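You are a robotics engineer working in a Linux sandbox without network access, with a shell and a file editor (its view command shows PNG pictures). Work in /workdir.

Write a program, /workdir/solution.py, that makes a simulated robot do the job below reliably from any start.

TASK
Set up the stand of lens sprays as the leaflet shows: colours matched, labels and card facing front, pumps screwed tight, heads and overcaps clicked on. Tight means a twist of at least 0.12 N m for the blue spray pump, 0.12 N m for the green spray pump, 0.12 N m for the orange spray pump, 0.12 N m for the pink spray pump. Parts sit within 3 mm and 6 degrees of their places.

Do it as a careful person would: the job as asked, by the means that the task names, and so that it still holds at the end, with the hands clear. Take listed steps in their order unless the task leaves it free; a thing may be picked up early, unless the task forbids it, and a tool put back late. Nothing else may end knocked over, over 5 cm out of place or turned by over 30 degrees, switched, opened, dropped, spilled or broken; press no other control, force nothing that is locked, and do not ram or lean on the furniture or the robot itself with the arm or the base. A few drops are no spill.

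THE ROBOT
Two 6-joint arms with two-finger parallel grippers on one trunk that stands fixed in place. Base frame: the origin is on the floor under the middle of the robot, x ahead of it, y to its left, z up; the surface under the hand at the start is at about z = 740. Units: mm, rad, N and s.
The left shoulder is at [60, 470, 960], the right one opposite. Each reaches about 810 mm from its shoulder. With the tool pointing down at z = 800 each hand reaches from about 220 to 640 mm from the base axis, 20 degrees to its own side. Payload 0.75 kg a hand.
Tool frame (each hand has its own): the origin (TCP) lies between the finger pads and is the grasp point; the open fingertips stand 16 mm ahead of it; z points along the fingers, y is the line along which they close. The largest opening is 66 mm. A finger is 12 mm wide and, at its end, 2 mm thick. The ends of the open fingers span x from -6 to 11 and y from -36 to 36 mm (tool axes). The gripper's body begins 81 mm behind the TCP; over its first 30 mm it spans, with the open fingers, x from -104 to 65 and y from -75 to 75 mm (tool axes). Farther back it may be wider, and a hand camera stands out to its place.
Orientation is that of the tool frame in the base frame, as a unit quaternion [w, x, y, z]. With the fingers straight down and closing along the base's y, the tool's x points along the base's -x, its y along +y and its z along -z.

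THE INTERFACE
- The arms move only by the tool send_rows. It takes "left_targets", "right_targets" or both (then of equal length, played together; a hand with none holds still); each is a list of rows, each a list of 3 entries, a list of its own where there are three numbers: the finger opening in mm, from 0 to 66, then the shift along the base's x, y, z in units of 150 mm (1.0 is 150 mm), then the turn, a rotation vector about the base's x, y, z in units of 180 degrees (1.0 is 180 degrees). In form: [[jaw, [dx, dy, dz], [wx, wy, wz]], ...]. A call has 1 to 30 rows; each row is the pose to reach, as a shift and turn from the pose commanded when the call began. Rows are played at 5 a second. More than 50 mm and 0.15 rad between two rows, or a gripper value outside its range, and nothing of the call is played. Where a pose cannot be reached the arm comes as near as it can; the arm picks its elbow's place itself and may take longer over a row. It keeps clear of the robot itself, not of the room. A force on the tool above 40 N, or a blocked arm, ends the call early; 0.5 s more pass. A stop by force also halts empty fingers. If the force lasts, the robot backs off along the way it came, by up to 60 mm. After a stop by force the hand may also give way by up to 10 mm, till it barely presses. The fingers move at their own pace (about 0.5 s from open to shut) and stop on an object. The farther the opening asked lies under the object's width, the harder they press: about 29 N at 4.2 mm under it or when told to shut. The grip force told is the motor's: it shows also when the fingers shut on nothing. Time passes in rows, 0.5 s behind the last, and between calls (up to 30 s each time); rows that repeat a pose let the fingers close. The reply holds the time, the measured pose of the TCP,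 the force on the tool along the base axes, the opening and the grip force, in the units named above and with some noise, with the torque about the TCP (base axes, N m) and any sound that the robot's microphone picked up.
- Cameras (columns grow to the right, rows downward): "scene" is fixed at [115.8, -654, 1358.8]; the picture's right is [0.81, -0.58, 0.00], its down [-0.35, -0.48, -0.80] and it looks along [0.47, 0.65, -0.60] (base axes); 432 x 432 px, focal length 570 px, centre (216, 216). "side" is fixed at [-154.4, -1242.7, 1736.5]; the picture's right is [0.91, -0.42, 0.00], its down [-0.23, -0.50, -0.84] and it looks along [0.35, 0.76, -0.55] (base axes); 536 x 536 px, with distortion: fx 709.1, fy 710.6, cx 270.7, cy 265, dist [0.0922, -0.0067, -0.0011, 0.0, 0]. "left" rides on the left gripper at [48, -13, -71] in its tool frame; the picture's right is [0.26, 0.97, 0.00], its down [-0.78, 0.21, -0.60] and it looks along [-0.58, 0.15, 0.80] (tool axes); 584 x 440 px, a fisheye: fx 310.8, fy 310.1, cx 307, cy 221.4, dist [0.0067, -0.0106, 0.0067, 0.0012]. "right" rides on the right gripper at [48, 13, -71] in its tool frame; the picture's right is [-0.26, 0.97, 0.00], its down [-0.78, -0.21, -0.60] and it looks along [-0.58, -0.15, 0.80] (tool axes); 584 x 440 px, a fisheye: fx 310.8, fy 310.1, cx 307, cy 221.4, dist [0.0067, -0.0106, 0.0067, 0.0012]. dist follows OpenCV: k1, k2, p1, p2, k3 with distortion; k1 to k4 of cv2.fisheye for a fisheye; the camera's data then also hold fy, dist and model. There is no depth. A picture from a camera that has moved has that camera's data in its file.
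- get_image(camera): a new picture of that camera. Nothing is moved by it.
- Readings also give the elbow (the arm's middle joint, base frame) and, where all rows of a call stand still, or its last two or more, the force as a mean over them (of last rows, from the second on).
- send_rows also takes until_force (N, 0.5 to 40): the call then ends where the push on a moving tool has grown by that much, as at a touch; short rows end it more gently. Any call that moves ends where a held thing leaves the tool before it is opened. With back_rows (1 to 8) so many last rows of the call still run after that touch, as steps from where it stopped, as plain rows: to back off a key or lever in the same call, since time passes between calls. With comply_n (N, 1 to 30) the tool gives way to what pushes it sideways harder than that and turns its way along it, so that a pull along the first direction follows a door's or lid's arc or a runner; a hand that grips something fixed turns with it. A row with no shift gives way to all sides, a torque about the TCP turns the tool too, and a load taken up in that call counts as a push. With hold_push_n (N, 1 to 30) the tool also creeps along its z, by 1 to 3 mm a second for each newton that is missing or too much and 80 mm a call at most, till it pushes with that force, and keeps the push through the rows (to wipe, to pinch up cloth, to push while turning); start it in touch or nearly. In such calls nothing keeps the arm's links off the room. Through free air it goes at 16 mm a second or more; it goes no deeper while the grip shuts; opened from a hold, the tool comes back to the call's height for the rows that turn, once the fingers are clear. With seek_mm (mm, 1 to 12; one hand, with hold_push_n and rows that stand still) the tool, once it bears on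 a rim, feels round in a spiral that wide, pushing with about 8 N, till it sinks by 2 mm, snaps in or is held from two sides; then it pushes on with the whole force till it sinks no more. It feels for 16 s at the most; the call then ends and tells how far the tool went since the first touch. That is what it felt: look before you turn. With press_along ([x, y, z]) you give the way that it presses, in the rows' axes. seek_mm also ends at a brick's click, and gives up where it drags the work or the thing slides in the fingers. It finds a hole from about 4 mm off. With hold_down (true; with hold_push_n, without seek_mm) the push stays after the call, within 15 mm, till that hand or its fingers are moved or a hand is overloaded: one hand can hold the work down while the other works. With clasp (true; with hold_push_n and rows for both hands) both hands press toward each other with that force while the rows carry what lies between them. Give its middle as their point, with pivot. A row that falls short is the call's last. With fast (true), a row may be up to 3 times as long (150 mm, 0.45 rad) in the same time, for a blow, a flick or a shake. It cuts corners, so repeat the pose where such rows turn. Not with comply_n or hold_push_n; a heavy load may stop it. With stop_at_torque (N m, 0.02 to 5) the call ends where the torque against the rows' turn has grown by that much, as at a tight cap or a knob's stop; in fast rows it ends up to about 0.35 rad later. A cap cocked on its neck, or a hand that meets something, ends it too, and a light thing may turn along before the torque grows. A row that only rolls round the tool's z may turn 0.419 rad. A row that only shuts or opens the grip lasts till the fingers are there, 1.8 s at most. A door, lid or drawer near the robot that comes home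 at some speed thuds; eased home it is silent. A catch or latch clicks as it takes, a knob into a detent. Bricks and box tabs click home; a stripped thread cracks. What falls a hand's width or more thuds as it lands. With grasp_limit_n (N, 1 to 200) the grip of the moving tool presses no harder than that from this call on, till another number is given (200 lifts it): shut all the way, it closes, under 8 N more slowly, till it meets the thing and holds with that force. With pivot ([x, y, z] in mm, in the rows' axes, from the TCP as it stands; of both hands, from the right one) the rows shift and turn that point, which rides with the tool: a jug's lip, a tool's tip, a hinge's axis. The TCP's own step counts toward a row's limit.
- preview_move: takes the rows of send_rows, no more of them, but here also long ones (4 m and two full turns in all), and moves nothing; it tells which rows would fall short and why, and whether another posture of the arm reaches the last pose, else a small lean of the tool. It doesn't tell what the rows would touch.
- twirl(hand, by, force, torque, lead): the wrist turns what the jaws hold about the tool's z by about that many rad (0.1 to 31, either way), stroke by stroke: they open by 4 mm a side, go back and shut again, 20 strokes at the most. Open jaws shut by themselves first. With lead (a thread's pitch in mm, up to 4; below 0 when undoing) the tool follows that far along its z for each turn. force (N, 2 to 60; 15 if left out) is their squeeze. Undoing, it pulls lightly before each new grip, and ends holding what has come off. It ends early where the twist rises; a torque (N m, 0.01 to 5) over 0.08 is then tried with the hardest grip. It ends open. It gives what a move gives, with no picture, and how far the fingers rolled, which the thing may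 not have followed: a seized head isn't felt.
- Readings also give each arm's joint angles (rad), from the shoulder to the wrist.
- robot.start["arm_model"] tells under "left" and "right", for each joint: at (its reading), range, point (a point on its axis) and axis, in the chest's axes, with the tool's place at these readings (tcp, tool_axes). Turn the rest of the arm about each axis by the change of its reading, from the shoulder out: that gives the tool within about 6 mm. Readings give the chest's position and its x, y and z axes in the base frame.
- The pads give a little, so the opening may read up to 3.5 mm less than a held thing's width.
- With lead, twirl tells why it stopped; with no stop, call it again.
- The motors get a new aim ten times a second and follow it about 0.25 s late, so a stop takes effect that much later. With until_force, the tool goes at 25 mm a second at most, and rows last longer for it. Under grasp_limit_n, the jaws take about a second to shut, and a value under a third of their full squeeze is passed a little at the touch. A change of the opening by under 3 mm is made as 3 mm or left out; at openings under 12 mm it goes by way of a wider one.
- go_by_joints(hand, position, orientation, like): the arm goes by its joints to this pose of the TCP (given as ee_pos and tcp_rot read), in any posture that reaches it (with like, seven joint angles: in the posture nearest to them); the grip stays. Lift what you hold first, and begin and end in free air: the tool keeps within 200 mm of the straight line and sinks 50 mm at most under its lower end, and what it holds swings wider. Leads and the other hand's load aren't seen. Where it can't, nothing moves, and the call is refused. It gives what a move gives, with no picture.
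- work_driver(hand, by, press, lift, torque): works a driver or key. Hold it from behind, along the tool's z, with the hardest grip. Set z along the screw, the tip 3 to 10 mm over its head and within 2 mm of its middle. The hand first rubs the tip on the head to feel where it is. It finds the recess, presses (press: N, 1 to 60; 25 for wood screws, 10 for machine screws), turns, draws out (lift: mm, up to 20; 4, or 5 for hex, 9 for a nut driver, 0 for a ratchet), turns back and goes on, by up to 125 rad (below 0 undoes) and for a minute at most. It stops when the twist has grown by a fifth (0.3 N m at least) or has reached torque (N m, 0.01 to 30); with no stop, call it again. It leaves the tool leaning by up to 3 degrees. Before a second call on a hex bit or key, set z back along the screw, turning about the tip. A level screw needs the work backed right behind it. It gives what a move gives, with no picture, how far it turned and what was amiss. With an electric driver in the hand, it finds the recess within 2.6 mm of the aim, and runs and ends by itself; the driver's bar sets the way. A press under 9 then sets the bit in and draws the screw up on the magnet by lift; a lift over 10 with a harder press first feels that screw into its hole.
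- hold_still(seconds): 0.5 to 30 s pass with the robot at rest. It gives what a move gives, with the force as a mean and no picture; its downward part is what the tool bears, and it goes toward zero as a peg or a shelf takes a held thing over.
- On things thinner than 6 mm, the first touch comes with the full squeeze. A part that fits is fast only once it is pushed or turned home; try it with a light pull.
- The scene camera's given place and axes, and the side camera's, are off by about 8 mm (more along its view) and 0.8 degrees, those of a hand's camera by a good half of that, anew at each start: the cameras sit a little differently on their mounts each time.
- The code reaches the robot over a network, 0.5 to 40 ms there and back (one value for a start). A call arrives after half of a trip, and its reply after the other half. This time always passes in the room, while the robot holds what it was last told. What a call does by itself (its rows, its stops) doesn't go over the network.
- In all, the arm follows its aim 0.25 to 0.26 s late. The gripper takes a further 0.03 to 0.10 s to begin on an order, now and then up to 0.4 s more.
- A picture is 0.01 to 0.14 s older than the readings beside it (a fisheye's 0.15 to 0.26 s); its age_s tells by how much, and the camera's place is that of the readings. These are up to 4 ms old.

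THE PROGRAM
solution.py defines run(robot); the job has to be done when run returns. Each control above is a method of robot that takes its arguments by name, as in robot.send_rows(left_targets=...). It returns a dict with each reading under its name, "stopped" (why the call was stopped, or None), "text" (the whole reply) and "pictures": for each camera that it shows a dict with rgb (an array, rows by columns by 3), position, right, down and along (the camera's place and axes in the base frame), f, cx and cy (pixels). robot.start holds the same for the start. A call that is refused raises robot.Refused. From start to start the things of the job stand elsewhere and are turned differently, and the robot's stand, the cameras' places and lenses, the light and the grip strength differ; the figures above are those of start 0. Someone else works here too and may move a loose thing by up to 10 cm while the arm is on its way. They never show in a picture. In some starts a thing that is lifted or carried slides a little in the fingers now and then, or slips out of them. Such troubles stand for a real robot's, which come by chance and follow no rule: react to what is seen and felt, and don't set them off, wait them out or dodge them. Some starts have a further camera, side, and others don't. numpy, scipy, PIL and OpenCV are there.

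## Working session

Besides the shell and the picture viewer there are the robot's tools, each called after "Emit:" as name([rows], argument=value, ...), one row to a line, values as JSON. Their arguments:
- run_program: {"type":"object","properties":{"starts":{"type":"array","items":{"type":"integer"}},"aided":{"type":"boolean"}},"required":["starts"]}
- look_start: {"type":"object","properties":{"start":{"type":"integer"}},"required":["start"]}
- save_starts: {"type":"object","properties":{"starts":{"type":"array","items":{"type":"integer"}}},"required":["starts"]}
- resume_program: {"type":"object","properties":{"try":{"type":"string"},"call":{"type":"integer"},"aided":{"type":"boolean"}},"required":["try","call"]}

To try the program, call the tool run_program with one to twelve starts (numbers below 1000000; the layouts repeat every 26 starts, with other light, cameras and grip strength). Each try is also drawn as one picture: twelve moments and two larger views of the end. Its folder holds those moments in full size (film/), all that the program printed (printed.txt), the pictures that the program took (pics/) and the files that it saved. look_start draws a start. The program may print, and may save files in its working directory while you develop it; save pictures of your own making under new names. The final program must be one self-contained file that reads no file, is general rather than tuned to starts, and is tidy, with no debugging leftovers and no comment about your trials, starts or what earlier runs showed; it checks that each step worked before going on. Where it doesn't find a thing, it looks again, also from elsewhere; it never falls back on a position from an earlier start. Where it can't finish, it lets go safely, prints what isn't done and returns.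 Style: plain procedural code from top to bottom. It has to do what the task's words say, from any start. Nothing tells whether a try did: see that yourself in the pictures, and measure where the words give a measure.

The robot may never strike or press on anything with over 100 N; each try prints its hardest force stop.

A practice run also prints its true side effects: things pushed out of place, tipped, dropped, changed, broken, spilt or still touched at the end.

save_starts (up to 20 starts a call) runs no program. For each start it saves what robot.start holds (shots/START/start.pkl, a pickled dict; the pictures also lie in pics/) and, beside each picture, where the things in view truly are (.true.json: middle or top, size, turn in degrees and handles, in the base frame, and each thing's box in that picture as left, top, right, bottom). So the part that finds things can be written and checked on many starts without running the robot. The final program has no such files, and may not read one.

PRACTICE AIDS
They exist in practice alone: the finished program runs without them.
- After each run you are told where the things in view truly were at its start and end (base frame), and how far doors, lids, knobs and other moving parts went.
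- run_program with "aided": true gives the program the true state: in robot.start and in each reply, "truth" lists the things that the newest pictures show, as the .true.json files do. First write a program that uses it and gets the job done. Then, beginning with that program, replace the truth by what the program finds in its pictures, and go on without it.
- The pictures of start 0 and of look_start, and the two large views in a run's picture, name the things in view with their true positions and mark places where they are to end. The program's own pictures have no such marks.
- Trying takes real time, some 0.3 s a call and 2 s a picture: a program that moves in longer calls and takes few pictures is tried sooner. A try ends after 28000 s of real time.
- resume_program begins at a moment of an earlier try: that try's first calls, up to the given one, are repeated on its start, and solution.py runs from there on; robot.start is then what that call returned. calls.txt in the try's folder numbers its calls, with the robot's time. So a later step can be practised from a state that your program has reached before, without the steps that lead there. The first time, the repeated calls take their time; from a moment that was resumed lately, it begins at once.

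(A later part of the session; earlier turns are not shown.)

```bash
cd /workdir && cat src/i_ops.py
```

```text
# ---------------------------------------------------------------- taking and setting down

GRIP = {"bottle": 20, "pump": 20, "head": 200, "cap": 200, "card": 200}
# narrow places on a thing's way down: its height over the seat there, the height on the thing of the
# part that has to enter, the height to go on to, and how low and how near the middle it is once through
GATES = {"bottle": [(20, 0, -5, 5, 4)], "pump": [(62, -50, 15, 57, 7), (12, 0, -1, 9, 3.5)],
         "head": [(6.9, 0, -2, 5.6, 4)], "cap": [(22.2, 0, 3, 11, 5)]}


def fit_resting(thing, views, wide=4.0, high=1.5):
    """Measures where a thing rests; what it sits on is measured first, with all things on it at their seats."""
    if thing.get("base"):
        fit_resting(thing["base"], views, *((1.0, 0.7) if thing["base"].get("base") else (3.0, 2.0)))
    elif thing["kind"] == "stand":
        thing["pose"] = moved(thing["pose"], 0.3 * (the("mat")["pose"] - thing["pose"])[2, 3] * UP)
        for rider in riders(thing):
            rider["pose"] = rider["base"]["pose"] @ rider["seat"]
    b = thing["pose"]
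    lean, yaw = 0.02 * (thing["kind"] == "card"), (0.04 if thing["kind"] in HOLDS else 0.006) * wide * has_heading(thing)
    quality = fit(thing, views, [wide, wide, high, lean, lean, yaw], max(2 * wide, 3))
    note("rest fit", name_of(thing), quality, thing["pose"][:3, 3] - b[:3, 3], rotvec(thing["pose"][:3, :3] @ b[:3, :3].T)[2] / DEG)
    return quality


def has_slipped_out(thing):
    return opening(thing["hand"]) < thing["width"] - max(1.2, 0.2 * thing["width"])


def fit_held(thing, views):
    """Measures how a thing sits in the fingers, which it may have slid or rolled in."""
    if has_slipped_out(thing):
        raise Failed(f"the {name_of(thing)} has slipped out")
    swivel = 0.07 * (thing["kind"] in ("head", "bottle") and thing["width"] < 20)
    near, far = ([1.5, 0.4, 1.5, 0.02, 0.05, 0.02], 4), ([4, 0.4, 4, 0.02, 0.2, 0.02], 10)
    if thing["kind"] == "card":
        near, far = ([1.5, 1.5, 1.5, 0.012, 0.015, 0.012], 4), ([8, 3, 8, 0.03, 0.08, 0.03], 22)
    begin, trials, pad = thing["pose"], [], PAD + (0, 0, 8)
    rolls = [begin @ pose(rot=turn(2, angle)) for angle in (0.25, -0.25, 0.5, -0.5, 0.8, -0.8) if swivel]
    pivots = [pose(pad, turn(1, angle)) @ pose(-pad) @ begin for angle in (0.15, -0.15, 0.3, -0.3) if thing["kind"] == "card"]
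    for search, frame in [(near, begin), (far, begin)] + [(near, roll) for roll in rolls] + [(far, pivot) for pivot in pivots]:
        thing["pose"] = frame
        trials.append((fit(thing, views, *search, swivel) * (0.82 if trials else 1), thing["pose"]))
        if trials[-1][0] > 0.56:
            break
    quality, thing["pose"] = max(trials, key=lambda trial: trial[0])
    note("held fit", name_of(thing), np.array([trial[0] for trial in trials]), thing["pose"][:3, 3] - begin[:3, 3], rotvec(thing["pose"][:3, :3] @ begin[:3, :3].T) / DEG)
    return quality


def grip(hand, force):
    play(hand, [], jaw=0, rest=7, grasp_limit_n=force)
    return opening(hand)


def is_free(hand, tool, jaw=None, margin=8.0):
    return joint_room(hand, tool) > 0 and clearance(hand, tool[None], jaw)[0] > margin


def close_in(hand, thing, grasp, jaw):
    """Brings the open fingers round a thing, and measures its place on the way."""
    begin, views, is_card = place_of(thing), [], thing["kind"] == "card"
    tool = begin @ grasp
    if is_card:
        stops = [moved(backed_off(tool, 2), -aside * begin[:3, 0]) for aside in (80, 40)] + [backed_off(tool, 1.2)]
    else:
        stops = [backed_off(tool, 2.5), backed_off(tool, 1.2)]
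    for stop in [stop for stop in stops if is_free(hand, stop, jaw, 3)] or [backed_off(tool)]:
        travel(hand, moved(stop, (place_of(thing) - begin)[:3, 3]), jaw=jaw)
        views.append(look(hand))
        if (fit_held if thing.get("hand") else fit_resting)(thing, views if is_card else views[-1:]) < 0.18:
            raise Failed(f"the {name_of(thing)} is not where it was")
    slide(hand, moved(backed_off(place_of(thing) @ grasp, 0.3), 8 * UP), pace=12, rest=1)
    if not is_card:
        fit_resting(thing, [views[-1], look(hand)], 2)
    slide(hand, moved(place_of(thing) @ grasp, 4 * UP), pace=6)
    descend(hand, place_of(thing) @ grasp, PAD + (0, 0, 10), within=0.8)


def take(thing, plan):
    """Grips a thing as planned; from the other hand, if that one holds it."""
    hand, kind, giver, askew = plan["hand"], thing["kind"], thing.get("hand"), plan["askew"]
    if not giver:
        park(OTHER[hand])
    close_in(hand, thing, plan["take"], plan["width"] + (32 if askew else 26 if kind == "card" else 12))
    in_hand, home = inverse(tool_pose(hand)) @ place_of(thing), place_of(thing)
    if askew and not is_upright(thing):
        lever = home[:3, 2] * np.clip(3 * (plan["spot"] - SHAPES[kind][0]["middle"])[2], -28, 28)
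        drive(hand, line_to(hand, moved(tool_pose(hand), np.sin(askew) * np.cross(UP, turn(2, askew) @ lever)), 3), pace=3)
    width = grip(hand, 12 if askew and kind == "card" else GRIP[kind])
    note("width", width, STATE["reading"][hand + "_gripper_force"])
    if not max(plan["width"] - 4, 1) < width < plan["width"] + 2.5 + (45 if kind == "card" else 12) * abs(askew):
        raise Failed(f"the fingers did not close on the {name_of(thing)}")
    thing.update(pose=in_hand, hand=hand, base=None, home=home, depth=0.0, ready=False, width=min(width, plan["width"] - 1))
    centre_in_hand(thing, plan)
    if giver:
        withdraw(giver, 30)
    else:
        lift(hand, LIFT[kind])
    if kind != "card":
        fit_held(thing, [look(hand)])
    elif askew:
        while opening(hand) > 5 and (place_of(thing) - home)[2, 3] < 70:
            lift(hand, 20)
        note("width", opening(hand), grip(hand, GRIP[kind]))
        fit_held(thing, watch(OTHER[hand], apply(place_of(thing), [60 * UP, 150 * UP]), [thing], toward=FRONT + 0.5 * UP, away=270))


def centre_in_hand(thing, plan):
    """The closing fingers centre a thing between them and square it to their faces."""
    nominal, now = inverse(plan["grasp"]), thing["pose"]
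    contact = apply(plan["grasp"], PAD + (0, 0, 8))
    rot = turn(1, rotvec(now[:3, :3] @ nominal[:3, :3].T)[1]) @ nominal[:3, :3]
    thing["pose"] = pose(apply(now, contact) * (1, 0, 1) + (0, PAD[1], 0) - rot @ contact, rot)


def withdraw(hand, jaw):
    """Opens the fingers and backs off as far as there is room."""
    set_jaw(hand, jaw)
    for tool in [backed_off(tool_pose(hand), share) for share in (1.3, 1, 0.6)] + [moved(tool_pose(hand), 25 * UP)]:
        if joint_room(hand, tool) > -0.05:
            return slide(hand, tool, pace=8, rest=1)


def make_room(hand):
    """Parks the other hand, if it is empty and can get away."""
    try:
        if not load_of(OTHER[hand]):
            park(OTHER[hand])
    except Failed as trouble:
        print(trouble)


def let_go(thing, base=None):
    hand = thing["hand"]
    if base:
        make_room(hand)
    drive(hand, [joints(hand)], pace=4)
    thing.update(pose=place_of(thing), hand=None)
    if base:
        seat_on(thing, base, inverse(base["pose"]) @ thing["pose"])
    withdraw(hand, thing["width"] + (22 if thing["kind"] == "card" else 12))
    return hand


def tool_for(thing, goal, height=0.0):
    return moved(goal @ inverse(thing["pose"]), height * UP)


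def best_goal(thing, goals, height=20.0):
    """Of several goals for a held thing, the one that its hand reaches best; a head faces as nearly to the front as it can."""
    hand, tools = thing["hand"], tool_for(thing, np.reshape(goals, (-1, 4, 4)))
    room = np.minimum(joint_room(hand, tools), joint_room(hand, moved(tools, height * UP)))
    gap = np.full(len(tools), -np.inf)
    if (room > -0.08).any():
        gap[room > -0.08] = clearance(hand, tools[room > -0.08], opening(hand) + 10, loaded=False, alone=True)
    if not (gap > -2).any():
        raise Failed(f"the {name_of(thing)} cannot be brought to its place as it is held")
    reach, facing = solve_joints(hand, tools)[:, 2], np.array(goals)[:, 0, 0] * (thing["kind"] == "head")
    return goals[np.argmax(np.minimum(gap, 4) + 8 * np.minimum(room, 0.3) + 3 * np.minimum(reach, 1.2) + 60 * facing * (room > 0))]


def set_down(thing, goal, depth=0.0):
    """Sets a held thing down on the mat, or into a hole of some depth."""
    hand = thing["hand"]
    make_room(hand)
    travel(hand, tool_for(thing, goal, depth + 22))
    fit_held(thing, [look(hand)])
    slide(hand, tool_for(thing, goal, depth + 9), pace=6)
    descend(hand, tool_for(thing, goal), apply(thing["pose"], -depth * UP), depth or 4, -6, 3, 0.6 if depth else 2)
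    let_go(thing)
    thing["pose"] = pose(thing["pose"][:3, 3], goal[:3, :3])
    if fit_resting(thing, [look(hand)], 3, 2) < 0.2:
        thing["sure"] = False


def line_up(thing, base, seat, rot, height):
    """Brings a held thing right over its seat on a base, as the hand's camera sees both."""
    hand = thing["hand"]
    above = tool_for(thing, pose(apply(base["pose"], seat), rot), height + 15)
    back = moved(above, 6 * UP - 28 * unit(above[:3, 2] * (1, 1, 0)))
    travel(hand, back if is_free(hand, back, margin=3) else moved(above, 10 * UP))
    views = [look(hand)]
    fit_held(thing, views)
    fit_resting(base, views, *((1, 1) if base.get("base") else (3, 2)))
    goal = best_goal(thing, [pose(apply(base["pose"], seat), rot)], height)
    slide(hand, tool_for(thing, goal, height + 15), pace=10, rest=1)
    return goal


def stand_by(thing, base, point, sinking):
    """Brings the free hand's camera to the side of a held thing; tells whether it sees a point from there."""
    hand, watcher = thing["hand"], OTHER[thing["hand"]]
    tool = tool_pose(hand)
    across = tool[:3, 1] * np.sign(tool[:3, 1] @ (shoulder(watcher) - point))
    return not load_of(watcher) and watch(watcher, np.array([point, point + 10 * UP]), [thing, base],
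                                          [{"eye": tool @ STATE["lens"][hand]["mount"]}], across + 0.5 * UP, 130, sinking) != []


def seen_goal(thing, base, seat, rot, tip, watched):
    """A held thing's goal as its hand's camera shows it; a look from the side sets it along that line of sight."""
    view, slack = look(thing["hand"]), (1, 1) if base.get("base") else (2, 2)
    if fit_held(thing, [view]) < 0.12:
        raise Failed(f"the {name_of(thing)} is not seen in the hand")
    if fit_resting(base, [view], *slack) < 0.15 and best_views(base, [view]):
        raise Failed(f"the {name_of(base)} is not where it was")
    goal, point = pose(apply(base["pose"], seat), rot), apply(place_of(thing), tip)
    sight = unit(point - view["eye"][:3, 3])
    if watched:
        side, poses = look(OTHER[thing["hand"]]), [(other, other["pose"]) for other in STATE["things"].values()]
        quality = fit_resting(base, [side], *slack)
        point = point + apply(base["pose"], seat) - goal[:3, 3] + thing["depth"] * sight
        thing["pose"] = moved(thing["pose"], (point - apply(place_of(thing), tip)) @ tool_pose(thing["hand"])[:3, :3])
        quality = min(quality, fit(thing, [side], [2, 2, 2, 0.015, 0.015, 0.015], 6))
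        shift, other_sight = apply(place_of(thing), tip) - point, unit(point - side["eye"][:3, 3])
        for other, frame in poses:
            other["pose"] = frame
        across = sight - (sight @ other_sight) * other_sight
        thing["depth"] += (shift @ across) / (across @ across + 0.05) * (quality > 0.28)
        note("  side", quality, shift, "angle", np.arccos(sight @ other_sight) / DEG, "depth", thing["depth"],
             "rest", shift @ unit(np.cross(sight, other_sight)))
    return moved(goal, -thing["depth"] * sight)


def press(hand, limit):
    """Leans down with the fingertips by steps of a few newtons, up to a force or till a snap is heard, and eases off."""
    begin = apply(tool_pose(hand), FINGERTIP)
    for _ in range(16):
        force = np.array(STATE["reading"][hand + "_wrist_force"])
        if STATE["snaps"] or force[2] > limit - 1 or norm(force) > 35 or norm(apply(tool_pose(hand), FINGERTIP) - begin) > 12:
            break
        push = jacobian(hand, joints(hand), begin)[:3].T @ (-(3.5 if norm(force) < 27 else 1.8) * UP) / STIFFNESS
        play(hand, [STATE["aim"][hand] + push], pace=3, rest=2)
        note("   press", apply(tool_pose(hand), FINGERTIP) - begin, STATE["reading"][hand + "_mean force"])
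    drive(hand, [joints(hand)], pace=6)
    return force[2]


def pass_gate(thing, base, seat, goal, gate, watched, aside):
    """Centres a held thing just over a gate and lowers it; returns its goal and whether it got through."""
    hand, (entry, tip, lowest, passed, near) = thing["hand"], gate
    for _ in range(5):
        descend(hand, tool_for(thing, moved(goal, aside)), apply(thing["pose"], tip * UP), entry, entry + 3.5)
        goal = seen_goal(thing, base, seat, goal[:3, :3], tip * UP, watched)
        miss = miss_at(hand, tool_for(thing, moved(goal, aside)), apply(thing["pose"], tip * UP), entry)
        note("  MISS", name_of(thing), miss[:2], (place_of(thing) - goal)[2, 3], miss[3:] / DEG)
        if norm(miss[3:]) > 3.5 * DEG or norm(miss[:2]) > 5:
            lift(hand, 9)
            slide(hand, tool_for(thing, best_goal(thing, [goal], entry), entry + 12), pace=8)
        elif norm(miss[:2]) < 1.5 or (place_of(thing) - goal)[2, 3] < entry - 1:
            break
    for rubbed in (False, True):
        height = descend(hand, tool_for(thing, moved(goal, aside)), apply(thing["pose"], tip * UP), entry, lowest, min(entry / 3, 4))
        if STATE["snaps"]:
            return goal, True
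        if height > lowest + 1 or thing["kind"] in ("head", "cap"):
            goal = seen_goal(thing, base, seat, goal[:3, :3], tip * UP, watched)
        miss = (place_of(thing) - goal)[:3, 3]
        note("  DOWN", name_of(thing), miss, STATE["reading"][hand + "_wrist_force"])
        if miss[2] < passed and norm(miss[:2]) < near:
            return goal, thing["kind"] != "head" or takes_stem(thing, base, goal, watched)
        if not rubbed and not tip and miss[2] > entry - 5:
            rub(hand, tool_for(thing, goal), thing["pose"][:3, 3])
    return goal, False


def takes_stem(head, pump, goal, watched):
    """Presses a held head; tells whether it snaps on or is at least well down the stem."""
    press(head["hand"], 26)
    if STATE["snaps"]:
        return True
    miss = (place_of(head) - seen_goal(head, pump, SEATS["head"], goal[:3, :3], 0 * UP, watched))[:3, 3]
    note("PRESSED", name_of(head), miss)
    return miss[2] < 3.6 and norm(miss[:2]) < 2


def insert(thing, base, seat, rot):
    """Lowers a held thing through its gates to a seat on a base; where it bears on a rim, it is lifted and tried anew."""
    hand, gates = thing["hand"], GATES[thing["kind"]]
    goal = line_up(thing, base, seat, rot, gates[0][0])
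    watched = stand_by(thing, base, goal[:3, 3] + gates[-1][0] * UP, gates[0][0] + 15)
    note("WATCHED", watched)
    goal = seen_goal(thing, base, seat, goal[:3, :3], gates[0][1] * UP, watched)
    ahead = unit(tool_pose(hand)[:3, 2] * (1, 1, 0))
    for gate in gates:
        for along, across in ((0, 0), (0, 0), (1, 0), (-1, 0), (0, 1), (0, -1)):
            goal, through = pass_gate(thing, base, seat, goal, gate, watched, along * ahead + across * np.cross(UP, ahead))
            if through or not draw_out(thing, gate[0] + 8 - (place_of(thing) - goal)[2, 3]):
                break
            slide(hand, tool_for(thing, goal, gate[0] + 11), pace=6)
        else:
            raise Failed(f"the {name_of(thing)} does not go into its place")


def pick_up(thing, goals):
    """Takes a thing in a grasp that suits one of its goals; where none does, it is set down on the way."""
    for stops in range(6):
        if thing.get("hand") and thing["ready"]:
            return
        if not thing["sure"]:
            inspect(thing)
        stations = way_stations(thing)
        if thing["sure"]:
            plan = plan_move(thing, goals, stations, makeshift=(6 if stops else 16) * (thing["kind"] == "head"))
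        else:
            plan = plan_move(thing, [frame for frame in stations if norm(rotvec(frame[:3, :3] @ thing["pose"][:3, :3].T)) > 1])
        if plan is None:
            raise Failed(f"no way is found to move the {name_of(thing)}")
        note("PLAN", name_of(thing), STATE["dbg"])
        take(thing, plan)
        thing["ready"] = plan["last"] and thing["sure"]
        if not thing["ready"]:
            set_down(thing, plan["goal"])
    raise Failed(f"the {name_of(thing)} could not be taken the right way round")


# ---------------------------------------------------------------- mishaps

def base_under(load):
    """The bottle or the pump on which a held part belongs, if the part is right over it."""
    base = STATE["things"].get(("bottle" if load["kind"] == "pump" else "pump", load["colour"]))
    if load["kind"] in SEATS and base and (np.abs(place_of(load)[:3, 3] - apply(base["pose"], SEATS[load["kind"]])) < (10, 10, 24)).all():
        return base
    return None


def has_come_along(bottle, shift, view):
    """Whether a picture shows a bottle shifted rather than at rest."""
    rest, qualities = bottle["pose"], []
    for frame in (moved(rest, shift), rest):
        put(bottle, frame)
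        qualities.append(fit(bottle, [view], [1, 1, 1, 0.02, 0.02, 0.02], 3))
    put(bottle, rest)
    note("ALONG", np.array(qualities), shift)
    return qualities[0] > qualities[1] + 0.08


def draw_out(load, height):
    """Lifts a held thing and tells whether it came free; if its bottle comes along, both are let down again."""
    hand, begin, engaged = load["hand"], place_of(load), base_under(load)
    if not STATE["snaps"]:
        lift(hand, 12 if engaged else max(height, 6))
    shift = (place_of(load) - begin)[:3, 3]
    if STATE["snaps"] or (engaged and has_come_along(the("bottle", load["colour"]), shift, look(hand))):
        drive(hand, line_to(hand, tool_for(load, begin), 3), pace=3)
        return False
    if height > shift[2] + 5:
        lift(hand, height - shift[2])
    return True


def put_aside(load):
    """Sets a held thing down where it can be taken anew: a pump in its rack, anything else on the mat."""
    if load["kind"] == "pump" and load["home"][2, 2] > 0.9:
        return set_down(load, best_goal(load, turned(load["home"], 15), LIFT["pump"]), 50)
    rot = place_of(load)[:3, :3]
    try:
        goal = best_goal(load, [moved(station, up * UP) for station in way_stations(load) for up in (0, 4)])
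    except Failed:
        goal = best_goal(load, [resting(load["kind"], spot + 10 * UP, turn(2, yaw * DEG) @ rot)
                                for spot in free_spots(load) for yaw in range(0, 360, 30)])
    set_down(load, goal)


def recover(keep):
    """Frees the hands after a mishap; the card stays held, and if asked, so does a part that is held right."""
    for hand in sorted(HANDS, key=lambda hand: load_of(hand) is None):
        load = load_of(hand)
        if load and has_slipped_out(load):
            base = base_under(load)
            load.update(pose=place_of(load), hand=None, sure=False)
            if base:
                seat_on(load, base, pose(SEATS[load["kind"]] + 3 * UP))
            elif load["kind"] != "card":
                load["pose"] = moved(load["pose"], (MAT_TOP + 15 - middle_of(load)[2]) * UP)
                STATE["things"].pop((load["kind"], load["colour"]))
        elif load:
            points, base = apply(place_of(load), outer_points(load)), base_under(load)
            height = next((up for up in range(0, 100, 8) if gaps(points + up * UP, 0, (load,)).min() > 5), 0)
            if height and not draw_out(load, height + 6):
                let_go(load, base)
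        if not load_of(hand) and clearance(hand, tool_pose(hand)[None], alone=True)[0] < 10:
            withdraw(hand, max(opening(hand) + 12, STATE["jaw"][hand]))
    for load in filter(None, map(load_of, HANDS)):
        if load["kind"] != "card" and not (keep and load["ready"]):
            put_aside(load)
    check_stand()


def attempt(step, thing, tries=4):
    """Does a step on a thing, if need be several times; tells whether it worked."""
    STATE["snaps"], worked = thing.get("snaps", 0), False
    for left in range(tries)[::-1]:
        try:
            step(thing)
            worked = True
            break
        except Failed as trouble:
            print(f"{name_of(thing)}: {trouble}")
            note("TROUBLE", step.__name__, BASE[0] + len(TEXTS))
        for _ in range(3):
            try:
                recover(left % 2 == 1)
                break
            except Failed as trouble:
                print(f"while freeing the hands: {trouble}")
        thing["sure"] = bool(thing.get("hand"))
    thing["snaps"], STATE["snaps"] = STATE["snaps"], 0
    return worked
```

```bash
cd /workdir && cat src/j_job.py src/k_run.py
```

```text
# ---------------------------------------------------------------- the steps of the leaflet

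TWIST, THREAD_LENGTH, THREAD_PITCH = 0.12, 6.0, 2.0


def seated(base, seat):
    """The pose at a seat on a base, facing the way that the stand faces."""
    return pose(apply(base["pose"], seat), the("stand")["pose"][:3, :3])


def misplacement(thing, seat, hand):
    """Looks how far a thing that was let go lies off its seat: the shift, and the turn about the upright."""
    views, back, base = [look(hand)], backed_off(tool_pose(hand), 1.2), thing["base"]
    if is_free(hand, back):
        slide(hand, back, jaw=max(STATE["jaw"][hand], 30), rest=1)
        views.append(look(hand))
    trials = []
    for place in (seat, thing["seat"][:3, 3]):
        seat_on(thing, base, inverse(base["pose"]) @ seated(base, place))
        trials.append((fit_resting(thing, views, 1.5, 2.5) * (0.85 if trials else 1), inverse(base["pose"]) @ thing["pose"]))
    quality, found = max(trials, key=lambda trial: trial[0])
    seat_on(thing, base, found)
    if quality < 0.15:
        raise Failed(f"the {name_of(thing)} is not seen in its place")
    if thing["kind"] == "bottle":
        if mark_shown(thing, views, thing["pose"]) < 0.5:
            orient(thing, views + view_of(middle_of(thing)[None], [thing], toward=FRONT + 0.6 * UP, away=200))
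        seat_on(thing, base, inverse(base["pose"]) @ thing["pose"])
    miss = inverse(seated(base, seat)) @ thing["pose"]
    note("RESULT", name_of(thing), miss[:3, 3], rotvec(miss[:3, :3])[2] / DEG, np.array([trial[0] for trial in trials]))
    return miss[:3, 3], rotvec(miss[:3, :3])[2]


def stand_bottle(bottle):
    stand, seat = the("stand"), POCKETS[bottle["colour"]]
    pick_up(bottle, [seated(stand, seat)])
    insert(bottle, stand, seat, stand["pose"][:3, :3])
    shift, yaw = misplacement(bottle, seat, let_go(bottle, stand))
    if norm(shift) > 5 or abs(yaw) > 10 * DEG:
        raise Failed("it does not sit in its pocket with the label to the front")
    seat_on(bottle, stand, pose(seat))


def drop_in(pump, bottle):
    """Sets a pump loosely on a bottle's neck."""
    goals, loose = turned(seated(bottle, SEATS["pump"]), 15), SEATS["pump"] + THREAD_LENGTH * UP
    pump["turns"] = 0.0
    pick_up(pump, goals)
    insert(pump, bottle, SEATS["pump"], best_goal(pump, goals, 80)[:3, :3])
    if norm(misplacement(pump, loose, let_go(pump, bottle))[0]) > 5:
        raise Failed("it does not sit on the neck")


def screwing_arc(pump):
    """The hand, and its grasps along the best stroke round a pump's collar."""
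    best = (-np.inf, None, None)
    for hand in HANDS:
        for pitch in (35, 45, 55, 65):
            rots = aimed(np.arange(165, -166, -15) * DEG, pitch * DEG)
            grasps = pose(10.5 * UP - rots @ (PAD + (0, 0, 10)), rots)
            tools = moved(grasps, pump["pose"][:3, 3])
            cost = posture_cost(hand, tools, "head")
            cost[clearance(hand, moved(tools, -6 * UP), 36, (pump,), alone=True) < 0] = np.inf
            for count in (9, 7, 5, 4):
                merits = 0.75 * count - np.lib.stride_tricks.sliding_window_view(cost, count).max(1)
                if merits.max() > best[0]:
                    best = (merits.max(), hand, grasps[merits.argmax():][:count])
    if best[1] is None:
        raise Failed("neither hand can turn it")
    return best[1:]


def stroke(hand, pump, grasps, force, free=None, limit=np.inf):
    """Turns the fingers round a pump, open or shut with a force, and goes back.

    Given the twists of a free stroke, it goes piece by piece, returns the twists read beyond
    those, and ends where three in a row pass a limit.
    """
    middle, twists = pump["pose"][:3, 3], []
    path = solve_joints(hand, moved(grasps[1:], middle))
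    if force:
        grip(hand, force)
    for piece in [path] if free is None else path[:, None]:
        drive(hand, piece, force=-2 * UP * bool(force), point=middle, pace=12, rest=1)
        twists += [0.0] * len(piece) if free is None else [STATE["reading"][hand + "_ft_torque"][2] - free[len(twists)]]
        if len(twists) > 2 and np.mean(twists[-3:]) > limit:
            break
    drive(hand, [joints(hand)])
    set_jaw(hand, 36)
    drive(hand, solve_joints(hand, moved(grasps[len(twists)::-1], middle + 2 * UP)), pace=25)
    learn_bias(hand)
    return twists


def screw_tight(pump, bottle):
    """Turns a pump down its thread stroke by stroke, till a firm grip meets well over the twist asked for."""
    hand, grasps = screwing_arc(pump)
    note("ARC", hand, len(grasps), np.arctan2(grasps[0, 1, 2], grasps[0, 0, 2]) / DEG, np.arcsin(-grasps[0, 2, 2]) / DEG)
    park(OTHER[hand])
    follow_thread(pump, bottle)
    close_in(hand, pump, inverse(pump["pose"]) @ moved(grasps[0], pump["pose"][:3, 3]), 36)
    free, force, tight, most = stroke(hand, pump, grasps, 0, np.zeros(len(grasps))), 14, False, pump["turns"] + 6
    while pump["turns"] < most and not tight:
        follow_thread(pump, bottle)
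        if fit_resting(bottle, [look(hand)], 1.0, 0.4) < 0.12:
            raise Failed("it is not seen between the fingers")
        descend(hand, moved(grasps[0], pump["pose"][:3, 3]), PAD + (0, 0, 10), within=0.8)
        limit, near = TWIST if force == 14 else 1.5 * TWIST, (pump["turns"] + 0.6) * THREAD_PITCH > THREAD_LENGTH
        twists = stroke(hand, pump, grasps, force, free if near else None, limit)
        pump["turns"] += len(twists) / 24
        note("STROKE", pump["turns"], force, np.array(twists))
        tight = force > 14 and np.mean(twists[-3:]) > limit
        if np.mean(twists[-3:]) > TWIST or (pump["turns"] - 1) * THREAD_PITCH > THREAD_LENGTH:
            force = min(force + 6, 38)
    withdraw(hand, 36)
    if not tight:
        raise Failed("it does not get tight")
    misplacement(pump, SEATS["pump"], hand)
    seat_on(pump, bottle, pose(SEATS["pump"]))


def follow_thread(pump, bottle):
    seat_on(pump, bottle, pose(SEATS["pump"] + max(THREAD_LENGTH - pump["turns"] * THREAD_PITCH, 0) * UP))


def fit_pump(pump):
    bottle = the("bottle", pump["colour"])
    if pump.get("base") and not pump["sure"]:
        inspect(pump)
    if not pump.get("base"):
        drop_in(pump, bottle)
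    mark("screw_" + pump["colour"])
    screw_tight(pump, bottle)


def press_top(thing):
    """Leans on the top of a head or an overcap with shut fingertips; returns the hand and the force reached."""
    rots = aimed(*lattice(np.arange(-180, 180, 15), [45, 55, 65]).T * DEG)
    top = apply(thing["pose"], 2 * SHAPES[thing["kind"]][0]["middle"])
    tools = pose(top - rots @ FINGERTIP, rots)
    costs = np.array([np.where(clearance(hand, tools, 30, (thing,), alone=True) > 3, posture_cost(hand, tools, "cap"), np.inf)
                      + norm(solve_joints(hand, tools) - joints(hand)) for hand in HANDS])
    if not np.isfinite(costs.min()):
        raise Failed("neither hand can press it")
    number, k = np.unravel_index(costs.argmin(), costs.shape)
    hand = HANDS[number]
    note("TOP", hand, np.arctan2(rots[k, 1, 2], rots[k, 0, 2]) / DEG, np.arcsin(-rots[k, 2, 2]) / DEG)
    park(OTHER[hand])
    close_in(hand, thing, inverse(thing["pose"]) @ tools[k], 0)
    force = press(hand, 33)
    withdraw(hand, 0)
    return hand, force


def click_on(thing):
    """Sets a head or an overcap on its pump and presses it till it snaps home."""
    pump, seat = the("pump", thing["colour"]), SEATS[thing["kind"]]
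    if thing.get("base") and not thing["sure"] and not STATE["snaps"]:
        inspect(thing)
    if not STATE["snaps"] and (not thing.get("base") or thing["seat"][2, 3] > seat[2] + 13):
        goals = turned(seated(pump, seat), 15)
        pick_up(thing, goals)
        mark("held_" + name_of(thing).replace(" ", "_"))
        insert(thing, pump, seat, best_goal(thing, goals, 45)[:3, :3])
        shift = misplacement(thing, seat, let_go(thing, pump))[0]
        if not STATE["snaps"] and (norm(shift[:2]) > 5 or shift[2] > 13):
            raise Failed("it does not sit on its pump")
    firm = 0
    for _ in range(3):
        if not STATE["snaps"] and firm < 2:
            seat_on(thing, pump, pose(seat + np.clip(thing["seat"][2, 3] - seat[2], 1, 6) * UP))
            hand, force = press_top(thing)
            firm += misplacement(thing, seat, hand)[0][2] < 2 and force > 27
    note("SNAPPED", STATE["snaps"], firm)
    if not STATE["snaps"] and firm < 2:
        raise Failed("it does not click on")
    seat_on(thing, pump, pose(seat))


def hold_card(card, goal, hands):
    """Has one of some hands hold the card so that it reaches a goal; if need be, they pass it on."""
    between = pose((420, 0, MAT_TOP + 145), the("stand")["pose"][:3, :3])
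    goal = between if goal is None else goal
    for _ in range(4):
        hand = card.get("hand")
        if hand in hands and joint_room(hand, np.array([tool_for(card, goal, up) for up in (0, 40)])).min() > -0.06:
            return
        if hand:
            park(OTHER[hand])
            travel(hand, tool_for(card, between))
        elif not card["sure"]:
            inspect(card)
        plan = plan_move(card, [goal], hands=hands) or plan_move(card, [between])
        if plan is None:
            break
        note("PLAN card", STATE["dbg"])
        take(card, plan)
        mark("card_" + card["hand"])
    raise Failed("no way is found to move it")


def corner_miss(card, goal, corner):
    """How far a corner of the held card is from its goal, in a new picture by the other hand."""
    if fit_held(card, [look(OTHER[card["hand"]])]) < 0.2:
        raise Failed("it is not seen in the hand")
    miss = (apply(place_of(card), corner) - apply(goal, corner)) @ the("stand")["pose"][:3, :3]
    note("  corner", miss, rotvec(place_of(card)[:3, :3] @ goal[:3, :3].T) / DEG)
    return miss


def steer_corner(card, goal, corner, drop, gain):
    spot = apply(card["pose"], corner)
    steer(card["hand"], spot, gain * miss_at(card["hand"], tool_for(card, goal), spot), drop, drop)


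def find_groove(card, tilted, corner, depth):
    """Sweeps the card's sinking corner across a groove till it drops in; returns how far aside that is."""
    hand, across = card["hand"], tilted[:3, 0]
    for sweep in (0.6, -0.7, 1.0, -1.2, 0.7, -0.6):
        trial = moved(tilted, -1.5 * sweep * across)
        drive(hand, solve_joints(hand, np.array([tool_for(card, trial, depth + up) for up in (17, 12, 8)])), pace=4)
        learn_bias(hand)
        miss = corner_miss(card, tilted, corner)
        for _ in range(8):
            if miss[2] < depth + 1 or (miss[2] < depth + 3 and abs(miss[0] + 1.5 * sweep) < 0.7 and abs(miss[1]) < 1.2):
                break
            steer_corner(card, trial, corner, np.clip(miss[2] - depth - 2, 0, 3), 0.7)
            miss = corner_miss(card, tilted, corner)
        for step in (-1.5, -1, 0, 1, 2, 3):
            steer_corner(card, moved(tilted, step * sweep * across), corner, 1.5, 0.7)
            miss = corner_miss(card, tilted, corner)
            if miss[2] < depth - 2.5:
                if abs(miss[0]) > 4.5:
                    raise Failed("its corner is beside the groove")
                return miss[0]
    raise Failed("its corner does not find the groove")


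def sink_card(card, goal, tilted, corner, depth):
    """With one corner in a groove: slides the card to that end, levels it, and lets it down."""
    hand, along, ends = card["hand"], goal[:3, :3] @ unit(corner), np.array([corner, -corner])
    for _ in range(4):
        if corner_miss(card, tilted, corner)[2] < depth - 4:
            break
        steer_corner(card, tilted, corner, 2.5, 0.4)
    for push in (4, 7, 10):
        for frame, height in ((tilted, depth - 7), (goal, depth - 12)):
            drive(hand, line_to(hand, tool_for(card, moved(frame, push * along), height), 2), pace=2)
        corner_miss(card, goal, corner)
        if apply(inverse(goal) @ place_of(card), ends)[:, 2].max() < depth - 3:
            break
    else:
        raise Failed("its other corner does not find the groove")
    for height in (-1, -4):
        aside = (place_of(card) - goal)[:3, 3] * (1, 1, 0)
        drive(hand, line_to(hand, tool_for(card, moved(goal, aside), height), 2), pace=2)
        corner_miss(card, goal, corner)
        if apply(inverse(goal) @ place_of(card), ends)[:, 2].max() < 4:
            break


def slot_card(card, base, place, depth, hands):
    """Puts the card into a groove with its far corner first, watched by the other hand's camera."""
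    hold_card(card, base["pose"] @ place, hands)
    hand, far = card["hand"], SIDE[card["hand"]]
    corner, views = np.array([0, 110 * far, 0]), []
    slanted = place @ pose(corner - (0, far, 0), turn(0, -3.5 * DEG * far)) @ pose(-corner)
    park(OTHER[hand])
    travel(hand, tool_for(card, base["pose"] @ slanted, depth + 22))
    seen = apply(base["pose"] @ place, [corner + depth * UP, corner * 0.8 + (depth + 45) * UP])
    for toward in ((-1, 0.3 * far, 0.8), (-0.4, far, 0.8)):
        views += watch(OTHER[hand], seen, [card, base], views, toward, 200)
    if min(fit_resting(base, views, 3, 2.5), fit_held(card, views)) < 0.2:
        raise Failed("it is not seen over the groove")
    mark("card_over")
    goal, tilted = base["pose"] @ place, base["pose"] @ slanted
    aside = find_groove(card, tilted, corner, depth) * goal[:3, 0]
    sink_card(card, moved(goal, aside), moved(tilted, aside), corner, depth)
    let_go(card)
    quality = fit_resting(card, [look(OTHER[hand])], 2, 3)
    note("MISS card", quality, apply(inverse(goal) @ card["pose"], [corner, -corner])[:, 2], rotvec(card["pose"][:3, :3]) / DEG)
    if quality < 0.15 or apply(inverse(goal) @ card["pose"], [corner, -corner])[:, 2].max() > 10:
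        raise Failed("it does not sit down in the groove")


def card_to_slot(card):
    slot_card(card, the("stand"), pose(SLOT), 20, HANDS)


def card_to_holder(card):
    """The holder's groove is no longer than the card, so the card's left end is left resting on its rim."""
    slot_card(card, the("holder"), pose(GROOVE + (0, -102, 0), turn(1, -3 * DEG) @ turn(0, 4.9 * DEG)) @ pose((0, 110, 0)), 18, ["left"])


def is_behind_card(thing):
    x, y, _ = apply(inverse(the("holder")["pose"]), middle_of(thing)) - GROOVE
    return x > 0 and abs(y) < 170


def bring_forward(bottle):
    """The right hand holds the card out of the way while the left one sets a bottle down in the open."""
    hold_card(the("card"), None, ["right"])
    park("left")
    park("right")
    inspect(bottle)
    plan = plan_move(bottle, way_stations(bottle))
    if plan is None:
        raise Failed("no way is found to take it from behind the card")
    note("PLAN", name_of(bottle), STATE["dbg"])
    take(bottle, plan)
    set_down(bottle, plan["goal"])


# ---------------------------------------------------------------- the job

STEPS = (("bottle", stand_bottle), ("pump", fit_pump), ("head", click_on), ("cap", click_on))


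def set_up(parts, done):
    card, colours = the("card"), ONLY(parts)
    for kind, step in STEPS:
        for _ in range(2):
            for thing in sorted((parts[kind, colour] for colour in colours), key=is_behind_card):
                if name_of(thing) in done:
                    continue
                mark(kind + "_" + thing["colour"])
                if kind == "bottle" and is_behind_card(thing):
                    attempt(bring_forward, thing, 3)
                    mark("brought")
                    if card.get("hand") and not attempt(card_to_holder, card, 3):
                        attempt(card_to_slot, card, 3)
                    mark("returned")
                if attempt(step, thing):
                    done.append(name_of(thing))
        colours = [colour for colour in colours if f"{colour} {kind}" in done]
        if STOP == kind:
            return
    mark("card")
    if attempt(card_to_slot, card, 4):
        done.append("card")


def give_up(load):
    """Lowers a thing that could not be put anywhere till it bears, and lets it go."""
    hand = load["hand"]
    height = apply(place_of(load), outer_points(load))[:, 2].min() - MAT_TOP + 12
    descend(hand, moved(tool_pose(hand), -height * UP), FINGERTIP, height + 5)
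    let_go(load)


def job(robot, parts=None, done=None):
    done = done or []
    try:
        if parts is None:
            take_over(robot)
            parts = find_all(survey())
        STATE["parts"], STATE["done"] = parts, done
        set_up(parts, done)
    except Failed as trouble:
        print(trouble)
    for hand in HANDS:
        try:
            if load_of(hand):
                give_up(load_of(hand))
            park(hand)
        except Failed as trouble:
            print(trouble)
    left = [name for name in [f"{colour} {kind}" for kind, _ in STEPS for colour in COLOURS] + ["card"] if name not in done]
    print("Not done: " + ", ".join(left) if left else "The stand is set up.")
```

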